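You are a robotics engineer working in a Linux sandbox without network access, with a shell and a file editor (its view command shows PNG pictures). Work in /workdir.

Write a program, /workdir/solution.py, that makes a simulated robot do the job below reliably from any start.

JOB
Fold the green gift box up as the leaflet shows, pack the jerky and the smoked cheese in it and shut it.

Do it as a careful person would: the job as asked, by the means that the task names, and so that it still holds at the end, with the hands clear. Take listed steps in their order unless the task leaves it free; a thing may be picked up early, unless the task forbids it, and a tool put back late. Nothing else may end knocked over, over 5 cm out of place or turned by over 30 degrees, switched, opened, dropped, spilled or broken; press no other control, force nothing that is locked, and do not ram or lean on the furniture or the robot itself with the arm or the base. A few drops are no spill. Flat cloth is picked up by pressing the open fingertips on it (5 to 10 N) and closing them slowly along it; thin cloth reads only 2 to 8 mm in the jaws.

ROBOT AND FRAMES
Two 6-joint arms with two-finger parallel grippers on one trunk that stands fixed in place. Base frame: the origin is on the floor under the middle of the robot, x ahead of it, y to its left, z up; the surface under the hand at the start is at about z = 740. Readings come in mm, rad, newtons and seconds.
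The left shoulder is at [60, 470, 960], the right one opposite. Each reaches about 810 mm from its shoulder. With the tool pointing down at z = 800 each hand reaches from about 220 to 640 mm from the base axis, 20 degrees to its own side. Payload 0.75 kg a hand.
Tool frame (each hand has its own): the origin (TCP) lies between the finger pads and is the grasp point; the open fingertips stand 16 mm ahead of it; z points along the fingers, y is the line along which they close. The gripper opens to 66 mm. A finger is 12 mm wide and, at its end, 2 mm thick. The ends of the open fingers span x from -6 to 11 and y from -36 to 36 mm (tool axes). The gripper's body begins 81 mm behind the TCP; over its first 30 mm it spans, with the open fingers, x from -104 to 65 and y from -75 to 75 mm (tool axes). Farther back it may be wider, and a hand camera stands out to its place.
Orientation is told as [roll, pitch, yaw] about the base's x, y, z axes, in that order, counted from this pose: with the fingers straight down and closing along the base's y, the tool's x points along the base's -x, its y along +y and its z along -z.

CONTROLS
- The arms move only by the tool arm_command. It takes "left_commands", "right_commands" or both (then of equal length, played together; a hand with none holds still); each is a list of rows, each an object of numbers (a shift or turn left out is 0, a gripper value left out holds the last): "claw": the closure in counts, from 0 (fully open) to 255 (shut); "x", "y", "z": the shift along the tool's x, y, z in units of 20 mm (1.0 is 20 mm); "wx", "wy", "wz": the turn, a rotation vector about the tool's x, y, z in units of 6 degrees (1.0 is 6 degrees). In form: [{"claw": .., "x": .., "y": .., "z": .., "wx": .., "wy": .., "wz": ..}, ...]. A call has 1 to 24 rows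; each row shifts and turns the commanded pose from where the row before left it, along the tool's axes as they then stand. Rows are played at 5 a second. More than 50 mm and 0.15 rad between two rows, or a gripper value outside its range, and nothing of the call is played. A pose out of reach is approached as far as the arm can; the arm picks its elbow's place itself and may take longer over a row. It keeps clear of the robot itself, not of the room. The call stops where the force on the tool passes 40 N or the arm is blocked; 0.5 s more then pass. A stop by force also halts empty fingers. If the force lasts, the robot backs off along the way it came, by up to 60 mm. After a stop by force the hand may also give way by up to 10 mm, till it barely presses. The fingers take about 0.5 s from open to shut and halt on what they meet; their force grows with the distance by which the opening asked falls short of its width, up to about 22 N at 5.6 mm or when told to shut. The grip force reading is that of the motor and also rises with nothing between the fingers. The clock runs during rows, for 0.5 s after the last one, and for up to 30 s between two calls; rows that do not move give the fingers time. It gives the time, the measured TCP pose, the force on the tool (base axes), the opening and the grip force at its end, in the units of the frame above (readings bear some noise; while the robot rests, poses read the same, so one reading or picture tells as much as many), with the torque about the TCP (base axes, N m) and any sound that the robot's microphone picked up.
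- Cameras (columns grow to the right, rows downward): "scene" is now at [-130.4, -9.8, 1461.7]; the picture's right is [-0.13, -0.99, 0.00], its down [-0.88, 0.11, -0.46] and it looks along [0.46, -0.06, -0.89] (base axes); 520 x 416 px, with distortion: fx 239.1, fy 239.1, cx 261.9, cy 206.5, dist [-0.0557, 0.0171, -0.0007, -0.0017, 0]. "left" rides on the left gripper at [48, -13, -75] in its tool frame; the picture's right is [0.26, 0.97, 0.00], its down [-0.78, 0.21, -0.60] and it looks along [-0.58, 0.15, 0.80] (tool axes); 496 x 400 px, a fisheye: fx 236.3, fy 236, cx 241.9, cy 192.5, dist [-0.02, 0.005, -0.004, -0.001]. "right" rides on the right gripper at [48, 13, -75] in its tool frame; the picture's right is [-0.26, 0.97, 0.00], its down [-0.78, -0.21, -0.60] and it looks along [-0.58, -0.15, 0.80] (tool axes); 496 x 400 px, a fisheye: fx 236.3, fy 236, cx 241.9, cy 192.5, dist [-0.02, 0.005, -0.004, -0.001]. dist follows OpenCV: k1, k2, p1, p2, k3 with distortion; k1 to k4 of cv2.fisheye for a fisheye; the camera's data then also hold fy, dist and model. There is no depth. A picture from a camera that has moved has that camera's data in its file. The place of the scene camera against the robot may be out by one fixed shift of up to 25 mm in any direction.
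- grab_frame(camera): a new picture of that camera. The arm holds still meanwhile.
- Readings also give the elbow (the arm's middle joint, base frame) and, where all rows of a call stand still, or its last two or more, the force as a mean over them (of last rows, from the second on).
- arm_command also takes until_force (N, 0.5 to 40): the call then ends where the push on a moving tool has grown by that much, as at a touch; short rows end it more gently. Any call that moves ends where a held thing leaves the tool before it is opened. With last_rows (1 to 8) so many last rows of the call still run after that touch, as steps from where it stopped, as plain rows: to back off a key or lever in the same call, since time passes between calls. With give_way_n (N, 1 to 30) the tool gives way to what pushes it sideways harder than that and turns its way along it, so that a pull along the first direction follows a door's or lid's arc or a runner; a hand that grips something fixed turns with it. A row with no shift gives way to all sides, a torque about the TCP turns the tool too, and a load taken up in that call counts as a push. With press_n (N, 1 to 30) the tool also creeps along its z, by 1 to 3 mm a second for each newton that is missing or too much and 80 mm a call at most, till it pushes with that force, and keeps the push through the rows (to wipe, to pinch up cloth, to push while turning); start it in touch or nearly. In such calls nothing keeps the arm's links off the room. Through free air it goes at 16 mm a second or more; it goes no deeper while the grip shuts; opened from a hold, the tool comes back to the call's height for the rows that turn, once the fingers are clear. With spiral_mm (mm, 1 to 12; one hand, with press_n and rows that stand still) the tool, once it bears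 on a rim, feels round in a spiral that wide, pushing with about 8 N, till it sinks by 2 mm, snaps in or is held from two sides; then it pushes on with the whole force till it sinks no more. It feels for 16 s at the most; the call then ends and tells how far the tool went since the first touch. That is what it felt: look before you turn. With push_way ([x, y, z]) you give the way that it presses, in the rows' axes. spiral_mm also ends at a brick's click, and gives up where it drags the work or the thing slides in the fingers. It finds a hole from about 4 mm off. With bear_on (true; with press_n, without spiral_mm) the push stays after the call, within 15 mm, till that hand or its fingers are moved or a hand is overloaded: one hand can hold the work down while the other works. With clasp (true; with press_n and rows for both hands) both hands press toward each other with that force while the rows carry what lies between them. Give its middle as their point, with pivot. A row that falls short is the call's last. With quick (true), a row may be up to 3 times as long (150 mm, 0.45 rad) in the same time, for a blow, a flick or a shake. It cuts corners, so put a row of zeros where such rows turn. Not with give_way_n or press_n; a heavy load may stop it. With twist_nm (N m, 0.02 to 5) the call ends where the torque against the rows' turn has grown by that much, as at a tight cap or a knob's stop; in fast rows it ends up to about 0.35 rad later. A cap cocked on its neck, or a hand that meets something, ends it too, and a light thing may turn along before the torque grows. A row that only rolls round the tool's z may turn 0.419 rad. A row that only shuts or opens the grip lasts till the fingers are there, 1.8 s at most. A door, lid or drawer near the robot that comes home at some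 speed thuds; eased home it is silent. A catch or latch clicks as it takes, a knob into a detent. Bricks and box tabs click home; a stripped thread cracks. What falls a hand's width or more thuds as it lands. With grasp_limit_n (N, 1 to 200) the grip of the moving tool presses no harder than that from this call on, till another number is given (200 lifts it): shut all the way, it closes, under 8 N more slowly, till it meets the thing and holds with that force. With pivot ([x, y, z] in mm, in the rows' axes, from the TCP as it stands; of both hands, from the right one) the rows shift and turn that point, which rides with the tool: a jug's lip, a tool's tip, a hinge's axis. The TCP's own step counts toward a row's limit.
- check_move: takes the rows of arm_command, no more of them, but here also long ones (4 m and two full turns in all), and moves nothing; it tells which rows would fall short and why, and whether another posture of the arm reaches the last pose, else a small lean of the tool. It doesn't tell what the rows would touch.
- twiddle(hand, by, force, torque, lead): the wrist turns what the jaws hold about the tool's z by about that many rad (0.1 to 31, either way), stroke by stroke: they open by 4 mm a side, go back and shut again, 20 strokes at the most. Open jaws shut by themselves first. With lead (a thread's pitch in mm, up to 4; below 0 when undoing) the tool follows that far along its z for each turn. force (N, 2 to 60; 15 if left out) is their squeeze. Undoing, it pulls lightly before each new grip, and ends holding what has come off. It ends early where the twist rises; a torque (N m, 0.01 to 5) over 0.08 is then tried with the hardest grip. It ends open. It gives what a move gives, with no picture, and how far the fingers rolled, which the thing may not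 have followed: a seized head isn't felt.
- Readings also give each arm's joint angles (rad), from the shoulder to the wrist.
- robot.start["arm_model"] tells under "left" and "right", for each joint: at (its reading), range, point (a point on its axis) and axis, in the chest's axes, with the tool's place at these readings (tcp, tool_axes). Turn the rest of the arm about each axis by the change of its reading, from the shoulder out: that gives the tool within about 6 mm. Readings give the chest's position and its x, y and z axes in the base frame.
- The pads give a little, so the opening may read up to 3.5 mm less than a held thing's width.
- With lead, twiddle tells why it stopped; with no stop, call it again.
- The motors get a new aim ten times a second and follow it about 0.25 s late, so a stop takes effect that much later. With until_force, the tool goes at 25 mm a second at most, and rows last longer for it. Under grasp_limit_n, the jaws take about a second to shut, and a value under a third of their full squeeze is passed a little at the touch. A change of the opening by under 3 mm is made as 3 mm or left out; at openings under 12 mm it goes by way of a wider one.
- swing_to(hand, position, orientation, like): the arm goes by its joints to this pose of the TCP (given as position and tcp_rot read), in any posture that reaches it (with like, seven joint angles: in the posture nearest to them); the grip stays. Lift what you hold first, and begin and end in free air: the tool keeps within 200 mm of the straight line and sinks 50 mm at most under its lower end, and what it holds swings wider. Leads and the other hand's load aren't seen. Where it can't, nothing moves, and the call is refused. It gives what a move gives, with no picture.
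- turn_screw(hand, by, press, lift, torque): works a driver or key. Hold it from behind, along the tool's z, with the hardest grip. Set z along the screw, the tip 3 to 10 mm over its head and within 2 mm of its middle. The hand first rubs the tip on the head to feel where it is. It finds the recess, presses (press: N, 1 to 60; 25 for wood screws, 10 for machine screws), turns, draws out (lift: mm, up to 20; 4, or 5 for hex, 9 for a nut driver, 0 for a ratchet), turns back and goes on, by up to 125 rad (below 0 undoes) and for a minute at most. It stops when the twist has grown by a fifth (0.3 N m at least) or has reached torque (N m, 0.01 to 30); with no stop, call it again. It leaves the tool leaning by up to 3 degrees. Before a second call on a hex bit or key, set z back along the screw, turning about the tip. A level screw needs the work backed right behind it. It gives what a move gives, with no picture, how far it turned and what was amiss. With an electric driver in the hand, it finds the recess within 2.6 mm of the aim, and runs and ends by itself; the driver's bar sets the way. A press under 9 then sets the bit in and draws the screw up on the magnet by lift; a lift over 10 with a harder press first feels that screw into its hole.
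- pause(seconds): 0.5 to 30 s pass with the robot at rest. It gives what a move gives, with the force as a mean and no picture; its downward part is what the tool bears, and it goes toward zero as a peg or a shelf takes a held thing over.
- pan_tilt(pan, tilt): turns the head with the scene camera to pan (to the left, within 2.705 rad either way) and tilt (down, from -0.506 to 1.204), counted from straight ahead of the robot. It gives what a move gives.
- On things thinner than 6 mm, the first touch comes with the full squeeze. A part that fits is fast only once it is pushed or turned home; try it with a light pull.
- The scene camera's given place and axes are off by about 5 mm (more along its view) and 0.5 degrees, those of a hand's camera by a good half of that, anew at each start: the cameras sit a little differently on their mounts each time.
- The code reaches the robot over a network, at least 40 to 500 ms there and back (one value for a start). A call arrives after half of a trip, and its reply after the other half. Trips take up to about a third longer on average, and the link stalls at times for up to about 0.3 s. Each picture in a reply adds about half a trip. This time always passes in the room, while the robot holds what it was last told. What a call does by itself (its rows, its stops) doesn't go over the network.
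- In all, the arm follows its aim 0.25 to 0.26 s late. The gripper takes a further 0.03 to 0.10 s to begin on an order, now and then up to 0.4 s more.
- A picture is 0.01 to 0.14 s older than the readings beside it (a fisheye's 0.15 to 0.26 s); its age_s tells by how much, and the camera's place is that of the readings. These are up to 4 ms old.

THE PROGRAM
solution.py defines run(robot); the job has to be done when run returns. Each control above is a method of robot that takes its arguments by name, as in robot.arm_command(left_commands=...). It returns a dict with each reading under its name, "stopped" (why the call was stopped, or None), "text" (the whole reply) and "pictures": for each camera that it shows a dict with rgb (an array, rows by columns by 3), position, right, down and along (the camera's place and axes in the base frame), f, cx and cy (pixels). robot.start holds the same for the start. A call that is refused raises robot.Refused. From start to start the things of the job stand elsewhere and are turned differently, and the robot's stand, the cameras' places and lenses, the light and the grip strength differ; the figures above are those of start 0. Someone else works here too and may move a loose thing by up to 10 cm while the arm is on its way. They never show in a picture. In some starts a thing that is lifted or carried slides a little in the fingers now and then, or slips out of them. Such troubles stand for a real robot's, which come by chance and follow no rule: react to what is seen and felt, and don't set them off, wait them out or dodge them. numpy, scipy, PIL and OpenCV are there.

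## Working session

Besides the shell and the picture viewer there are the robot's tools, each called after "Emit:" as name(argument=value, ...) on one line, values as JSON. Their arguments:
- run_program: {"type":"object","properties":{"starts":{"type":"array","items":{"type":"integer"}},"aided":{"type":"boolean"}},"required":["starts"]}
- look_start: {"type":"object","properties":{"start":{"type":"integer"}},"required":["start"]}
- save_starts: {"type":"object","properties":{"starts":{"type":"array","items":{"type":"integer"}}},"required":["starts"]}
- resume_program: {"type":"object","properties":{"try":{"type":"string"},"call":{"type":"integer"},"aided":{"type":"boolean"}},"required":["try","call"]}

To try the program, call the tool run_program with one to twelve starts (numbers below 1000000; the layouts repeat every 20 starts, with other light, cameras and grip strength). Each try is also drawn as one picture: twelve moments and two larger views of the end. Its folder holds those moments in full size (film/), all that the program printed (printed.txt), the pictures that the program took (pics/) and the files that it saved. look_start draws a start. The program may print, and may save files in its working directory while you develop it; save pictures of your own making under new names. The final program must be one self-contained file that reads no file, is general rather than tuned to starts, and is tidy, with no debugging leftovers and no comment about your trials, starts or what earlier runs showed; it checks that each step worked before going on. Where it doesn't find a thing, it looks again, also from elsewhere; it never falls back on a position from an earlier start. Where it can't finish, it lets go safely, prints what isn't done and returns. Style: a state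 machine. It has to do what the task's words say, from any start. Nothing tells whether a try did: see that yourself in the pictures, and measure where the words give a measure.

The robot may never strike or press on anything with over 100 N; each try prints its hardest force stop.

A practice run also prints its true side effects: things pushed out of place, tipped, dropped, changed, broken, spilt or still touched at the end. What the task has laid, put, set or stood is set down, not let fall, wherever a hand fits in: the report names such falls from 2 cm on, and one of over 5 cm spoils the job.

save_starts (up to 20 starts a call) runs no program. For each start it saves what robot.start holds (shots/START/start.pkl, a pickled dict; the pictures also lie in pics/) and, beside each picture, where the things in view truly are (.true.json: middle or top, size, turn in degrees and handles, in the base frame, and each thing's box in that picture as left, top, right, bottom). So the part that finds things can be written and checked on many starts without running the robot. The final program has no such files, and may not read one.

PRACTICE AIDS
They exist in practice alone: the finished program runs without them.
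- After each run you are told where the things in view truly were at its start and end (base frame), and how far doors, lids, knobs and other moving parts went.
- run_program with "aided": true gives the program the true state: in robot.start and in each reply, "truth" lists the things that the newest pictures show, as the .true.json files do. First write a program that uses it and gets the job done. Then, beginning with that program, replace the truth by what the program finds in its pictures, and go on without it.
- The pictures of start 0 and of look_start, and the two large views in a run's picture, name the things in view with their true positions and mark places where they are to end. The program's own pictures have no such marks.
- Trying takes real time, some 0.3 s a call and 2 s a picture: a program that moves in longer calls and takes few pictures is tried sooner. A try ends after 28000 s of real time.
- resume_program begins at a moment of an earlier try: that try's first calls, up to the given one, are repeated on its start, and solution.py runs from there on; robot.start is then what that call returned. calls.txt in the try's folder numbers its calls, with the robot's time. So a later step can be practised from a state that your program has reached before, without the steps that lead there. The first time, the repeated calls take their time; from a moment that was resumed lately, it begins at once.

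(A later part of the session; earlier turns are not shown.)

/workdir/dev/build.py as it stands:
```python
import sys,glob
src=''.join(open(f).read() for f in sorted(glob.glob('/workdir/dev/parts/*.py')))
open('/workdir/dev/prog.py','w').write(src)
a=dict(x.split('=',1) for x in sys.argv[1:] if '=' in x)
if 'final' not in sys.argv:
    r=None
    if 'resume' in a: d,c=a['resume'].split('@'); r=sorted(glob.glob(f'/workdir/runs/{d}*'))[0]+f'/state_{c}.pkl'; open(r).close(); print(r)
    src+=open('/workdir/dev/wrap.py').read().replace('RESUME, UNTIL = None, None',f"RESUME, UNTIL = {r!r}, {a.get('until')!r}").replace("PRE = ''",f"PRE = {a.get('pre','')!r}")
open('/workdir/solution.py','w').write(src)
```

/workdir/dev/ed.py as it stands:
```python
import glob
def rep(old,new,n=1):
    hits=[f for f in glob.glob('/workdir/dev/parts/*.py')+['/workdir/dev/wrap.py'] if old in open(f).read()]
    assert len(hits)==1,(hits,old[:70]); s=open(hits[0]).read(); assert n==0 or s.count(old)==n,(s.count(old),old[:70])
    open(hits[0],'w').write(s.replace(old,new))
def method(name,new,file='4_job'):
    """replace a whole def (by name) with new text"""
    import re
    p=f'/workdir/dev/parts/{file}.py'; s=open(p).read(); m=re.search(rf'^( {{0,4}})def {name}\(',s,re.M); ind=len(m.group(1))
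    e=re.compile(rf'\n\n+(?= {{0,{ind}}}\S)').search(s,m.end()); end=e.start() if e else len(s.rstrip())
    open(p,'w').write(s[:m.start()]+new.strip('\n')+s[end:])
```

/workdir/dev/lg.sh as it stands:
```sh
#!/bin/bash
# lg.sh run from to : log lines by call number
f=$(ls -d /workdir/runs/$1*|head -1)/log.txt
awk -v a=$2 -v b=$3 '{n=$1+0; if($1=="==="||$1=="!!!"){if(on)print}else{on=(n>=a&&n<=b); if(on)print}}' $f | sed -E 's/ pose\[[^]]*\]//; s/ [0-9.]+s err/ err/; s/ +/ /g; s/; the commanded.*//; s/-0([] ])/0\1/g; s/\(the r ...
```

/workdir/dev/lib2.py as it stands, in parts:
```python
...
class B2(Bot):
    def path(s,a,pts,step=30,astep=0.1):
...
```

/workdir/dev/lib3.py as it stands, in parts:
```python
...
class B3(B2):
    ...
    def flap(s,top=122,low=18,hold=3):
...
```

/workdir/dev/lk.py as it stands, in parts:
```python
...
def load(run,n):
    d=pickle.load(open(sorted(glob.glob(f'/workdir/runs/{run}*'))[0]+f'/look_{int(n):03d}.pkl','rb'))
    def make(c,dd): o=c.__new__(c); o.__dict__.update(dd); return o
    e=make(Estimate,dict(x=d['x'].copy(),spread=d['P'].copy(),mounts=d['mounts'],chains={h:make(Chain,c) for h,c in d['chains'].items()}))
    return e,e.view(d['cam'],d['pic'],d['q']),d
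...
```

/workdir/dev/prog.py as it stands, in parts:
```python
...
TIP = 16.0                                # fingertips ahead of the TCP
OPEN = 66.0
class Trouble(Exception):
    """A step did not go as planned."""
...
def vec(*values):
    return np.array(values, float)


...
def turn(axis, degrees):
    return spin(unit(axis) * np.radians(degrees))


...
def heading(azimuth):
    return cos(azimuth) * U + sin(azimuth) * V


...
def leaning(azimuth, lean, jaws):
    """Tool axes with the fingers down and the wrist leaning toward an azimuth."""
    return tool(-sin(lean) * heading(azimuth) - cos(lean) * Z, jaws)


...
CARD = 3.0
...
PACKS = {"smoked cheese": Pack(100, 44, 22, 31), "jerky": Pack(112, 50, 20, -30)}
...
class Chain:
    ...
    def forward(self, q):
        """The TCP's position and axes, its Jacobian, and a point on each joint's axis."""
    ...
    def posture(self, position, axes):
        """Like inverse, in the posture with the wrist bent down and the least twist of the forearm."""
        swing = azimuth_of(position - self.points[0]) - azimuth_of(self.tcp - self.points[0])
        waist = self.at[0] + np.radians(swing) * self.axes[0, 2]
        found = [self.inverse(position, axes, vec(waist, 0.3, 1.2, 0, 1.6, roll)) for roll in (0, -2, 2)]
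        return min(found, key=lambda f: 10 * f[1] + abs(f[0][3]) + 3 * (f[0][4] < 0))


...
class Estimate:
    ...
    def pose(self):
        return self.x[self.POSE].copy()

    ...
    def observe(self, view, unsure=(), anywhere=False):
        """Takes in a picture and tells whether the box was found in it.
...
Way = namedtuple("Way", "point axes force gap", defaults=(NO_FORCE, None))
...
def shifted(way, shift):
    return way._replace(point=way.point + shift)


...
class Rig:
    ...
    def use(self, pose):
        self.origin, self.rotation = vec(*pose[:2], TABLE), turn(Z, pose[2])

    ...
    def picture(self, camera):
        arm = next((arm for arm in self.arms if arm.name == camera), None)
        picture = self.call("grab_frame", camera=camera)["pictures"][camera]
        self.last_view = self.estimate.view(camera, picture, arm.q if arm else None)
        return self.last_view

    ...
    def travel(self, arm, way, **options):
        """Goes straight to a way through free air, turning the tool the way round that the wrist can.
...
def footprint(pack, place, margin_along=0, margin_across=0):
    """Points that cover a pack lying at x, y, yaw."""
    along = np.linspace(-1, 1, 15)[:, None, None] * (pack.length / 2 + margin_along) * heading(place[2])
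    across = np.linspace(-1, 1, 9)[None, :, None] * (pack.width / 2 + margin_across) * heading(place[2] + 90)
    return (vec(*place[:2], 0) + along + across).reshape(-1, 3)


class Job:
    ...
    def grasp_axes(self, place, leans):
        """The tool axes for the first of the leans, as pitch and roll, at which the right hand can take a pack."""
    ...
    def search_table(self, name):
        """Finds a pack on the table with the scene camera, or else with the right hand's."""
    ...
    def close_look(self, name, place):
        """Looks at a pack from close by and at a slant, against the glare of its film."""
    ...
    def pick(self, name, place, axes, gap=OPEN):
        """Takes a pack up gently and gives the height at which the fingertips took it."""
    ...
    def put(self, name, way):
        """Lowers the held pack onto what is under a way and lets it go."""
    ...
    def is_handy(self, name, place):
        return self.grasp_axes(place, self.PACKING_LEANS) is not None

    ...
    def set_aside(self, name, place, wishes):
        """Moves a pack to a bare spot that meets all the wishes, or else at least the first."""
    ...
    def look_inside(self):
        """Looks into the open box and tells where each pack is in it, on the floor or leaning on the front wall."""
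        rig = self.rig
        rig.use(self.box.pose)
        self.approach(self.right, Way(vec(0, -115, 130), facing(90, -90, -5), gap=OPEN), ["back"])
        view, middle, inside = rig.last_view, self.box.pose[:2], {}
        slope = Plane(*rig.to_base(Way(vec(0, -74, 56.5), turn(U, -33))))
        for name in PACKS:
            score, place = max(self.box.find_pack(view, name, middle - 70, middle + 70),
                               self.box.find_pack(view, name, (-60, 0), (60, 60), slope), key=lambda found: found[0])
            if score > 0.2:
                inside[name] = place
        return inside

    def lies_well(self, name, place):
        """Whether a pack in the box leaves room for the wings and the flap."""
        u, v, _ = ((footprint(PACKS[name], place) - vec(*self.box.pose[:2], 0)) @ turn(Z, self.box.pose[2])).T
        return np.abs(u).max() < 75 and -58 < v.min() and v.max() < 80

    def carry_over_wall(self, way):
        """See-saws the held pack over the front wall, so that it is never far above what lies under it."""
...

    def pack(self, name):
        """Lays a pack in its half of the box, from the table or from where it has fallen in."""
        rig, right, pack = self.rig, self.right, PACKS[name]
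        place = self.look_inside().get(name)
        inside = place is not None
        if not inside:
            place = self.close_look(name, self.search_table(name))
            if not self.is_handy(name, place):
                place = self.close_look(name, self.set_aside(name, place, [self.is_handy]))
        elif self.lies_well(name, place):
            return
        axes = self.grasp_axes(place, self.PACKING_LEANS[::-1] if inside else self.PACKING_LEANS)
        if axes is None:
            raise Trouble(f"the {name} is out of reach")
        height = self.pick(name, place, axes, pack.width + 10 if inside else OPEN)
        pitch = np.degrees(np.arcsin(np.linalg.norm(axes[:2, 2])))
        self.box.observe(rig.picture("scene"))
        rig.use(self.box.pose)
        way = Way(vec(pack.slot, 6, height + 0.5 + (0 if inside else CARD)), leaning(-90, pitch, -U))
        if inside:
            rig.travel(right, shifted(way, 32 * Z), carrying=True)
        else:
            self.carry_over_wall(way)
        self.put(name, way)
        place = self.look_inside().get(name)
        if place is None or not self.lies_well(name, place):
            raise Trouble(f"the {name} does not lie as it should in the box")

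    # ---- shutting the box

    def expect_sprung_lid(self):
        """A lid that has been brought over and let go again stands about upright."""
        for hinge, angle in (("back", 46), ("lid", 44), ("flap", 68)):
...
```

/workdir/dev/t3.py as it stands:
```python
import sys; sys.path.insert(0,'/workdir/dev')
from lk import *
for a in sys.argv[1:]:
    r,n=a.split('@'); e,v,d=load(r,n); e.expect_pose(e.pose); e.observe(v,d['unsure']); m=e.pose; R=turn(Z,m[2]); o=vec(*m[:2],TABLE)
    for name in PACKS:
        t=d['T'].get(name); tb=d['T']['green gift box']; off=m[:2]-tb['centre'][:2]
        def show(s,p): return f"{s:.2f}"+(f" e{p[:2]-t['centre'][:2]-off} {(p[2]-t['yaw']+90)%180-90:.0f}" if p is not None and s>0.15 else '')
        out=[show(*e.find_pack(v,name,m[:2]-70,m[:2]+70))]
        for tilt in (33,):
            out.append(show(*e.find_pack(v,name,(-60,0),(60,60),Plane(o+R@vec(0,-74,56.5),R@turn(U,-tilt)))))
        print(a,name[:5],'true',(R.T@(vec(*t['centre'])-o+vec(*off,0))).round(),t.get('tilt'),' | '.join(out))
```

View /workdir/v.png

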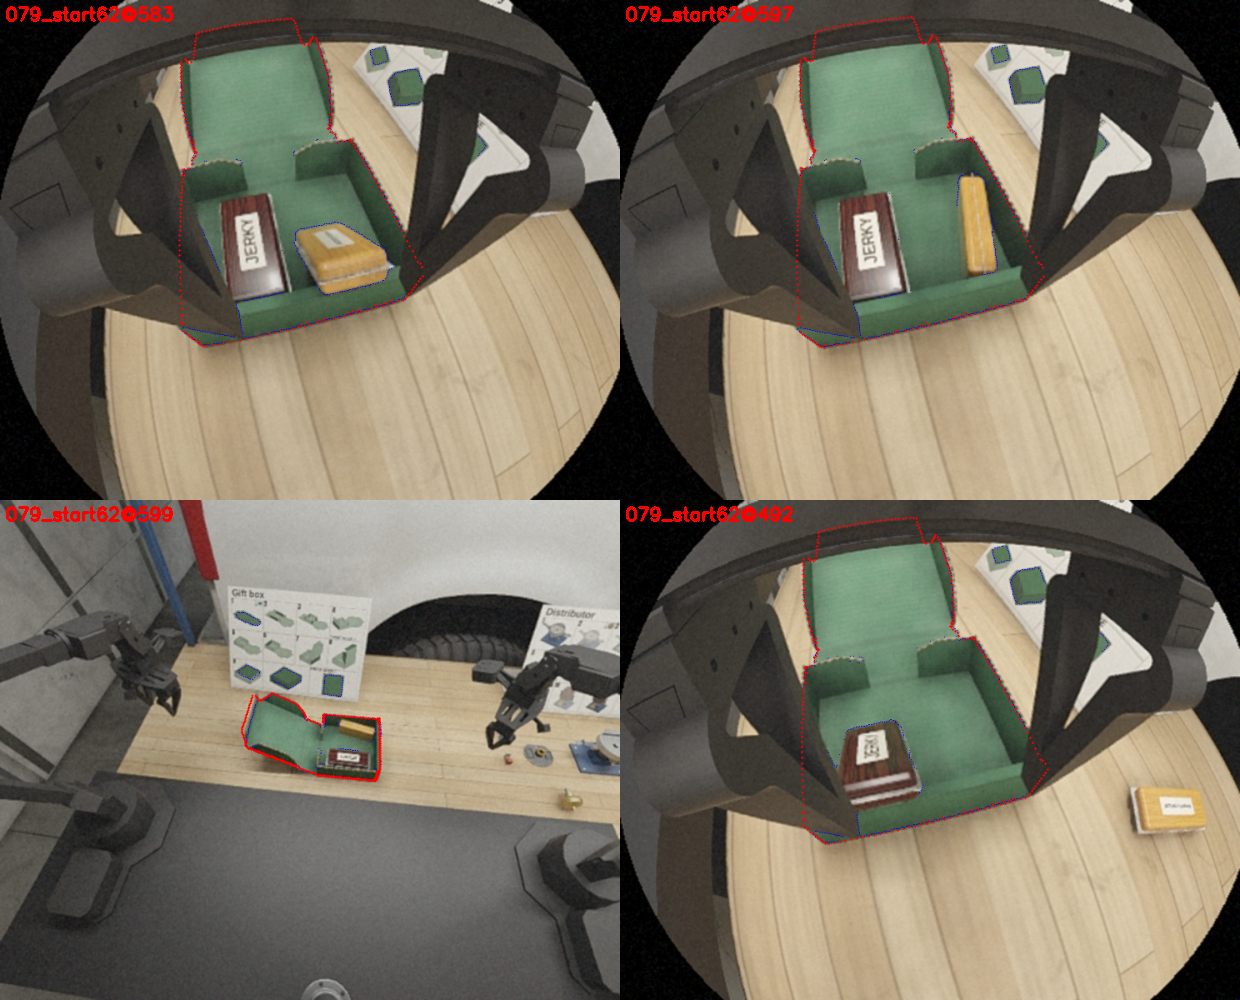

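```bash
cd /workdir/dev; python3 - <<'E'
from ed import *
rep("(-60, 0), (60, 60), slope)","(-60, 40), (60, 60), slope)")
E
cd ..; sed -i 's/(-60,0),(60,60)/(-60,40),(60,60)/' dev/t3.py; python3 dev/build.py resume=071_start62@460 until=shut_lid pre="job.first=('pack','jerky');job.TRIES=9;DROPS['jerky']=[-45,-70];DROPS['smoked cheese']=[-60,-40]"; python3 dev/t3.py 079_start62@{492,583} 077_start62@{550,617,631}
```

```text
/workdir/runs/071_start62/state_460.pkl
079_start62@492 smoke true [ 234. -151.   11.] 0 0.02 | 0.00
079_start62@492 jerky true [-31. -37.  43.] 34 0.30 e[-3. 19.] 6 | 0.49 e[-0.7  1.7] 1
079_start62@583 smoke true [ 30. -45.  44.] 41 0.38 e[14. 23.] 39 | 0.33 e[-1.6 10.8] 8
079_start62@583 jerky true [-32.  -3.  13.] 0 0.72 e[0. 7.] 1 | 0.50 e[  0.2 -15.6] 2
077_start62@550 smoke true [ 236. -150.   11.] 0 0.02 | 0.00
077_start62@550 jerky true [-29. -22.  39.] 29 0.37 e[-3. 14.] 1 | 0.55 e[-1.  -4.6] 1
077_start62@617 smoke true [ 31. -37.  42.] 37 0.40 e[15. 21.] 34 | 0.63 e[0.9 2.4] 1
077_start62@617 jerky true [-31.  -0.  13.] 0 0.73 e[-1.  6.] -1 | 0.52 e[  0.9 -18.1] 5
077_start62@631 smoke true [ 29. -41.  43.] 39 0.42 e[12. 20.] 32 | 0.52 e[-0.9  6.8] 4
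077_start62@631 jerky true [-31.  -1.  13.] 0 0.68 e[-1.  4.] 1 | 0.48 e[  0.6 -17.5] 6
```

Emit:
resume_program(try="071_start62", call=460, aided=true)

```text
start 62: the program ran to its end; ended at 1148 s after 153 calls; force stops 0; side effects: none; picture: runs/080_start62/film.png
truly, at the start (base frame, mm): green gift box middle [382.0, 94.0, 741.0], turned 20.0 degrees; jerky middle [320.0, -180.0, 750.0], turned 87.0 degrees; green gift box inside top [381.0, 96.0, 743.0], turned 20.0 degrees; smoked cheese middle [598.0, -156.0, 751.0], turned 160.0 degrees; green gift box inner wall middle [438.0, -64.0, 741.0], turned to -0.0 degrees (shut 90.0, open 0.0); green gift box left front ear middle [311.0, -45.0, 741.0], turned to -0.0 degrees (shut 90.0, open 0.0); green gift box wall top middle [428.0, -36.0, 741.0], turned to -0.0 degrees (shut 90.0, open 0.0); green gift box back wall middle [345.0, 196.0, 741.0], turned to -0.0 degrees (shut 90.0, open 0.0); green gift box front wall middle [418.0, -8.0, 741.0], turned to -0.0 degrees (shut 90.0, open 0.0); green gift box left side middle [275.0, 56.0, 741.0], turned to -0.0 degrees (shut 90.0, open 0.0); green gift box left back ear middle [239.0, 158.0, 741.0], turned to 0.0 degrees (shut 90.0, open 0.0); green gift box right side middle [488.0, 132.0, 741.0], turned to -0.0 degrees (shut 90.0, open 0.0); green gift box right back ear middle [452.0, 234.0, 741.0], turned to 0.0 degrees (shut 90.0, open 0.0); green gift box lid middle [311.0, 293.0, 741.0], turned to 0.0 degrees (shut 90.0, open 0.0); green gift box left lid wing middle [213.0, 262.0, 741.0], turned to 0.0 degrees (shut 90.0, open 0.0); green gift box right front ear middle [524.0, 31.0, 741.0], turned to -0.0 degrees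 (shut 90.0, open 0.0)
truly, at the end (base frame, mm): green gift box middle [360.0, -25.0, 741.0], turned -4.0 degrees; jerky middle [325.0, -23.0, 753.0], turned 85.0 degrees; green gift box inside top [360.0, -23.0, 743.0], turned -4.0 degrees; smoked cheese middle [385.0, -34.0, 754.0], turned -96.0 degrees; green gift box wall top middle [355.0, -103.0, 795.0], turned to 85.1 degrees (shut 90.0, open 0.0); green gift box front wall middle [355.0, -107.0, 768.0], turned to 89.5 degrees (shut 90.0, open 0.0); green gift box inner wall middle [356.0, -100.0, 769.0], turned to 94.1 degrees (shut 90.0, open 0.0); green gift box right side middle [447.0, -30.0, 768.0], turned to 89.1 degrees (shut 90.0, open 0.0); green gift box left side middle [273.0, -20.0, 768.0], turned to 88.9 degrees (shut 90.0, open 0.0); green gift box right back ear middle [423.0, 49.0, 768.0], turned to 90.0 degrees (shut 90.0, open 0.0); green gift box left back ear middle [307.0, 57.0, 769.0], turned to 90.0 degrees (shut 90.0, open 0.0); green gift box lid flap middle [376.0, 233.0, 863.0], turned to 68.5 degrees (shut 90.0, open 0.0); green gift box back wall middle [367.0, 79.0, 755.0], turned to 29.9 degrees (shut 90.0, open 0.0); green gift box left lid wing middle [289.0, 167.0, 824.0], turned to 87.3 degrees (shut 90.0, open 0.0); green gift box lid middle [372.0, 169.0, 805.0], turned to -1.1 degrees (shut 90.0, open 0.0); green gift box right lid wing middle [455.0, 157.0, 824.0], turned to 86.8 degrees (shut 90.0, open 0.0)
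truly, parts that move: green gift box inner wall turns from 90 (shut) to 0 (open) degrees: -0 at the start, -0 to 94.1 on the way, 94.1 at the end; green gift box left front ear turns from 90 (shut) to 0 (open) degrees: -0 at the start, -0 to 89.6 on the way, 89.6 at the end; green gift box wall top turns from 90 (shut) to 0 (open) degrees: -0 at the start, -0 to 85.2 on the way, 85.1 at the end; green gift box back wall turns from 90 (shut) to 0 (open) degrees: -0 at the start, -0 to 30.8 on the way, 29.9 at the end; green gift box front wall turns from 90 (shut) to 0 (open) degrees: -0 at the start, -0 to 89.5 on the way, 89.5 at the end; green gift box left side turns from 90 (shut) to 0 (open) degrees: -0 at the start, -0 to 89.2 on the way, 88.9 at the end; green gift box left back ear turns from 90 (shut) to 0 (open) degrees: 0 at the start, 0 to 90 on the way, 90 at the end; green gift box right side turns from 90 (shut) to 0 (open) degrees: -0 at the start, -0 to 89.1 on the way, 89.1 at the end
DROP jerky hand [-31 -49 65] held [-37 -51 67] -> [-37 -46 45] yaw 90.0 tilt 37
@ 482 pack: test drop
@ 507 pack: the jerky does not lie as it should in the box
DROP smoked cheese hand [28 -59 70] held [23 -64 77] -> [24 -47 44] yaw -90.0 tilt 41
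@ 574 pack: test drop
@ 587 pack: a finger has come down on the smoked cheese
enough
```

```bash
cd /workdir; dev/lg.sh 080_start62 489 526 130 | grep -v "rest:\|let_go\|draw_back\|right smoked"; dev/lg.sh 080_start62 580 620 130 | grep -v "rest:\|let_go\|draw_back\|right jerky"
```

```text
=== pack ('jerky',) call 489 t=961
490 look:980 r[-3 -116 127] e[-3 -1 -3] F[-8 -10 -1] o66 box[-7 -3 1 0 0]
492 LOOK right True n167 s0.93 err[5.7 3.3 0.5] B=29~1/31 Fl=54~1/68 RBe=95~2/90
492 PACK right jerky 0.29 [334.7 -25.7 99. ] err[ 1.7 24.3] 9
492 PACK right jerky 0.32 [339. -35.7 90.5] err[ 6. 14.3] 1
493 pick:1639 r[336 -35 69] e[-3 1 2] F[-6 -10 2] o60 box[363 -7 1 0 0]
494 pick:1640 r[337 -33 21] e[-2 3 0] F[1 2 3] o60 box[363 -7 1 0 0]
495 pick:1642 r[337 -33 13] e[-2 3 0] F[0 3 4] o60 box[363 -7 1 0 0]
496 pick:1645 r[336 -34 6] e[-3 2 -1] F[0 0 3] o60 box[363 -7 1 0 0]
497 pick:1646 r[336 -35 5] e[-3 1 -2] F[-4 -6 4] o46 box[363 -7 1 0 0]
498 pick:1648 r[335 -36 36] e[-4 0 -3] F[-1 -1 -7] o47 box[362 -8 1 0 0]
499 LOOK scene True n208 s0.82 err[7.1 4.3 0.7] Fl=54~1/68 RBe=95~2/90
500 pack:1791 r[-32 7 38] e[-2 1 -2] F[-8 -15 1] o47 box[-7 -4 1 -1 0]
501 put:1656 r[-32 5 23] e[-2 -1 -2] F[-4 -5 2] o47 box[-7 -4 1 -1 0]
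502 put:1657 r[-31 6 5] e[-1 0 -3] F[1 0 5] o47 box[-7 -4 1 -1 0]
503 put:1658 r[-33 6 5] e[-3 0 -3] F[-5 -6 4] o58 box[-5 -4 1 -1 0]
504 put:1659 r[-32 9 92] e[-2 3 0] F[-1 0 -4] o59 box[-5 -4 1 -1 0]
505 look:980 r[4 -116 130] e[4 -1 0] F[9 9 -3] o66 box[-5 -4 1 -1 0]
507 LOOK right True n174 s0.96 err[5.6 3.6 0.7] B=28~1/30 Fl=54~1/68 RBe=95~2/90
507 PACK right jerky 0.69 [335.6 -12.4 90. ] err[4.6 9.6] 0
507 PACK right jerky 0.50 [337.9 -23. 94.3] err[ 6.9 -1. ] 4
!!! TROUBLE the jerky does not lie as it should in the box
=== pack ('jerky',) call 514 t=995
515 look:980 r[-3 -119 127] e[-3 -4 -3] F[-7 -9 0] o66 box[-6 -4 1 -1 0]
517 LOOK right True n159 s0.87 err[6. 3.7 0.7] B=28~1/30 Fl=54~1/68 RBe=95~2/90
517 PACK right jerky 0.69 [336. -12.3 90. ] err[5. 9.7] 0
517 PACK right jerky 0.52 [338.2 -22.9 94.3] err[ 7.2 -0.9] 4
518 pick:1639 r[335 -12 65] e[-1 1 -2] F[-8 -12 1] o60 box[364 -8 1 0 0]
519 pick:1640 r[335 -12 20] e[-1 0 -1] F[2 2 3] o60 box[364 -8 1 0 0]
520 pick:1642 r[335 -12 12] e[-1 0 -1] F[1 1 3] o60 box[364 -8 1 0 0]
521 pick:1645 r[335 -13 7] e[-1 0 0] F[1 -2 5] o59 box[363 -9 1 0 0]
522 pick:1646 r[335 -14 4] e[-1 -1 -3] F[4 5 3] o50 box[363 -9 1 0 0]
523 pick:1648 r[334 -13 36] e[-2 -1 -3] F[0 0 -7] o50 box[363 -9 1 0 0]
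524 LOOK scene True n199 s0.78 err[7. 4.2 0.6] Lid=2~1/-1 Fl=54~1/68 RBe=96~2/90
525 pack:1791 r[-30 4 38] e[0 -2 -2] F[-9 -14 1] o50 box[-7 -4 1 -1 0]
526 put:1656 r[-30 6 25] e[0 0 0] F[3 2 2] o50 box[-7 -4 1 -1 0]
=== pack ('smoked cheese',) call 581 t=1101
582 look:980 r[-2 -117 128] e[-2 -2 -2] F[-8 -9 -1] o64 box[-7 -3 1 0 0]
584 LOOK right True n166 s0.93 err[5.5 4. 0.2] B=27~1/30 Lid=2~1/-1 Fl=54~1/68 RBe=97~2/90
584 PACK right smoked cheese 0.38 [415.5 -27. 129. ] err[20.5 26. ] 39
584 PACK right smoked cheese 0.37 [399.6 -39.4 93.8] err[ 4.6 13.6] 4
585 pick:1639 r[414 -29 67] e[-2 -2 0] F[-11 -14 2] o55 box[364 -9 1 0 0]
586 pick:1640 r[415 -10 53] e[0 17 30] F[-1 1 22] o55 box[364 -9 1 0 0]
587 pick:1642 r[415 -7 51] e[0 20 36] F[-6 -3 24] o55 box[364 -9 1 0 0]
!!! TROUBLE a finger has come down on the smoked cheese
=== pack ('smoked cheese',) call 595 t=1122
596 look:980 r[-2 -114 129] e[-2 1 -1] F[-8 -9 -1] o66 box[-10 -20 1 -4 0]
598 LOOK right True n203 s0.97 err[5.4 3.9 1. ] B=27~1/30 Lid=2~1/-1 Fl=54~1/68 RBe=97~2/90
598 PACK right smoked cheese 0.44 [407.4 -45.1 114. ] err[17.4 20.9] 28
598 PACK right smoked cheese 0.60 [395.5 -57.2 90.6] err[5.5 8.8] 5
599 pick:1639 r[395 -58 65] e[-1 -1 -2] F[-9 -10 2] o54 box[360 -25 1 -4 0]
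600 pick:1640 r[395 -57 22] e[0 1 -1] F[1 2 3] o54 box[360 -25 1 -4 0]
601 pick:1642 r[395 -57 15] e[-1 1 0] F[1 1 3] o54 box[360 -25 1 -4 0]
602 pick:1645 r[395 -57 8] e[0 0 1] F[-1 -2 5] o54 box[360 -25 1 -4 0]
603 pick:1646 r[395 -56 7] e[0 1 0] F[2 1 4] o41 box[360 -25 1 -4 0]
604 pick:1648 r[393 -57 36] e[-2 0 -3] F[0 -1 -5] o41 box[360 -25 1 -4 0]
605 LOOK scene True n227 s0.76 err[5.9 3.4 0.9] B=27~1/30 Lid=2~1/-1 Fl=54~1/68 RBe=98~2/90 LBe=93~3/90
606 pack:1791 r[26 6 37] e[-5 0 -2] F[-10 -15 1] o41 box[-6 -4 1 -1 0]
607 put:1656 r[26 6 22] e[-5 0 -3] F[-6 -8 2] o41 box[-6 -4 1 -1 0]
608 put:1657 r[26 5 5] e[-5 -1 -2] F[-5 -5 7] o41 box[-6 -4 1 -1 0]
609 put:1658 r[28 7 5] e[-3 1 -2] F[-4 -5 3] o53 box[-6 -4 1 0 0]
610 put:1659 r[28 8 92] e[-3 2 0] F[0 -1 -6] o53 box[-6 -4 1 -1 0]
611 look:980 r[4 -115 129] e[4 0 -1] F[8 10 -1] o66 box[-6 -4 1 -1 0]
613 LOOK right True n187 s0.94 err[6.5 3.9 1. ] B=27~1/30 Lid=2~1/-1 Fl=54~1/68 RBe=98~2/90 LBe=93~3/90
613 PACK right smoked cheese 0.81 [392.5 -23.1 84. ] err[ 7.5 10.9] 0
613 PACK right smoked cheese 0.53 [384.7 -56.5 79.9] err[ -0.3 -22.5] -4
=== shut_lid () call 613 t=1148
=== END 613 1148.3 F=90 T=85 I=94 B=30 Lid=-1 Fl=68 Rs=89 Rw=87 RFe=90 RBe=90 Ls=89 Lw=87 LFe=90 LBe=90
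```

```bash
cd /workdir/dev; python3 - <<'E'
from ed import *
rep("(-60, 40), (60, 60), slope)","(-60, 10), (60, 60), slope)")
method('lies_well','''
    def in_box_frame(self, points):
        return (points - vec(*self.box.pose[:2], 0)) @ turn(Z, self.box.pose[2])

    def lies_well(self, name, place):
        """Whether a pack in the box leaves room for the wings and the flap."""
        u, v, _ = self.in_box_frame(footprint(PACKS[name], place)).T
        return np.abs(u).max() < 75 and -58 < v.min() and v.max() < 80
''')
method('pack','''
    def pack(self, name):
        """Lays a pack in its half of the box, from the table or from where it has fallen in."""
        rig, right, pack = self.rig, self.right, PACKS[name]
        place, off_middle = self.look_inside().get(name), 0
        inside = place is not None
        if not inside:
            place = self.close_look(name, self.search_table(name))
            if not self.is_handy(name, place):
                place = self.close_look(name, self.set_aside(name, place, [self.is_handy]))
        elif self.lies_well(name, place):
            return
        else:
            off_middle = max(0, -35 - self.in_box_frame(place)[1])      # the fingers need room at the front wall
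            place = place + off_middle * heading(self.box.pose[2] + 90)
        axes = self.grasp_axes(place, self.PACKING_LEANS[::-1] if inside else self.PACKING_LEANS)
        if axes is None:
            raise Trouble(f"the {name} is out of reach")
        height = self.pick(name, place, axes, pack.width + 10 if inside else OPEN)
        pitch = np.degrees(np.arcsin(np.linalg.norm(axes[:2, 2])))
        self.box.observe(rig.picture("scene"))
        rig.use(self.box.pose)
        way = Way(vec(pack.slot, 6 + off_middle, height + 0.5 + (0 if inside else CARD)), leaning(-90, pitch, -U))
        if inside:
            rig.travel(right, shifted(way, 32 * Z), carrying=True)
        else:
            self.carry_over_wall(way)
        self.put(name, way)
        place = self.look_inside().get(name)
        if place is None or not self.lies_well(name, place):
            raise Trouble(f"the {name} does not lie as it should in the box")
''')
E
cd ..; python3 dev/build.py resume=071_start62@460 until=shut_lid pre="job.first=('pack','jerky');job.TRIES=9;DROPS['jerky']=[-45];DROPS['smoked cheese']=[-60,-40]"; awk 'length>120' dev/prog.py
```

```text
/workdir/runs/071_start62/state_460.pkl
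```

Emit:
resume_program(try="071_start62", call=460, aided=true)

```text
start 62: the program ran to its end; ended at 1096 s after 114 calls; force stops 0; side effects: none; picture: runs/081_start62/film.png
truly, at the start (base frame, mm): green gift box middle [382.0, 94.0, 741.0], turned 20.0 degrees; jerky middle [320.0, -180.0, 750.0], turned 87.0 degrees; green gift box inside top [381.0, 96.0, 743.0], turned 20.0 degrees; smoked cheese middle [598.0, -156.0, 751.0], turned 160.0 degrees; green gift box inner wall middle [438.0, -64.0, 741.0], turned to -0.0 degrees (shut 90.0, open 0.0); green gift box left front ear middle [311.0, -45.0, 741.0], turned to -0.0 degrees (shut 90.0, open 0.0); green gift box wall top middle [428.0, -36.0, 741.0], turned to -0.0 degrees (shut 90.0, open 0.0); green gift box back wall middle [345.0, 196.0, 741.0], turned to -0.0 degrees (shut 90.0, open 0.0); green gift box front wall middle [418.0, -8.0, 741.0], turned to -0.0 degrees (shut 90.0, open 0.0); green gift box left side middle [275.0, 56.0, 741.0], turned to -0.0 degrees (shut 90.0, open 0.0); green gift box left back ear middle [239.0, 158.0, 741.0], turned to 0.0 degrees (shut 90.0, open 0.0); green gift box right side middle [488.0, 132.0, 741.0], turned to -0.0 degrees (shut 90.0, open 0.0); green gift box right back ear middle [452.0, 234.0, 741.0], turned to 0.0 degrees (shut 90.0, open 0.0); green gift box lid middle [311.0, 293.0, 741.0], turned to 0.0 degrees (shut 90.0, open 0.0); green gift box left lid wing middle [213.0, 262.0, 741.0], turned to 0.0 degrees (shut 90.0, open 0.0); green gift box right front ear middle [524.0, 31.0, 741.0], turned to -0.0 degrees (shut 90.0, open 0.0)
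truly, at the end (base frame, mm): green gift box middle [366.0, -7.0, 741.0], turned 0.0 degrees; jerky middle [331.0, -9.0, 753.0], turned 91.0 degrees; green gift box inside top [366.0, -5.0, 743.0], turned 0.0 degrees; smoked cheese middle [393.0, -1.0, 754.0], turned -92.0 degrees; green gift box wall top middle [365.0, -86.0, 795.0], turned to 85.1 degrees (shut 90.0, open 0.0); green gift box inner wall middle [365.0, -82.0, 769.0], turned to 94.1 degrees (shut 90.0, open 0.0); green gift box front wall middle [365.0, -89.0, 768.0], turned to 89.5 degrees (shut 90.0, open 0.0); green gift box right side middle [452.0, -7.0, 768.0], turned to 89.1 degrees (shut 90.0, open 0.0); green gift box left side middle [279.0, -7.0, 768.0], turned to 88.9 degrees (shut 90.0, open 0.0); green gift box right back ear middle [423.0, 71.0, 768.0], turned to 90.0 degrees (shut 90.0, open 0.0); green gift box lid flap middle [366.0, 251.0, 865.0], turned to 68.5 degrees (shut 90.0, open 0.0); green gift box left back ear middle [308.0, 71.0, 769.0], turned to 90.0 degrees (shut 90.0, open 0.0); green gift box back wall middle [366.0, 97.0, 755.0], turned to 30.3 degrees (shut 90.0, open 0.0); green gift box right lid wing middle [449.0, 180.0, 825.0], turned to 86.8 degrees (shut 90.0, open 0.0); green gift box left lid wing middle [283.0, 180.0, 825.0], turned to 87.3 degrees (shut 90.0, open 0.0); green gift box lid middle [366.0, 187.0, 806.0], turned to -1.1 degrees (shut 90.0, open 0.0)
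truly, parts that move: green gift box inner wall turns from 90 (shut) to 0 (open) degrees: -0 at the start, -0 to 94.1 on the way, 94.1 at the end; green gift box left front ear turns from 90 (shut) to 0 (open) degrees: -0 at the start, -0 to 89.6 on the way, 89.6 at the end; green gift box wall top turns from 90 (shut) to 0 (open) degrees: -0 at the start, -0 to 85.2 on the way, 85.1 at the end; green gift box back wall turns from 90 (shut) to 0 (open) degrees: -0 at the start, -0 to 30.8 on the way, 30.3 at the end; green gift box front wall turns from 90 (shut) to 0 (open) degrees: -0 at the start, -0 to 89.5 on the way, 89.5 at the end; green gift box left side turns from 90 (shut) to 0 (open) degrees: -0 at the start, -0 to 89.2 on the way, 88.9 at the end; green gift box left back ear turns from 90 (shut) to 0 (open) degrees: 0 at the start, 0 to 90 on the way, 90 at the end; green gift box right side turns from 90 (shut) to 0 (open) degrees: -0 at the start, -0 to 89.1 on the way, 89.1 at the end
DROP jerky hand [-33 -50 65] held [-38 -49 69] -> [-40 -41 43] yaw 90.0 tilt 35
@ 482 pack: test drop
DROP smoked cheese hand [27 -57 72] held [22 -63 76] -> [21 -49 44] yaw -90.0 tilt 41
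@ 549 pack: test drop
enough
```

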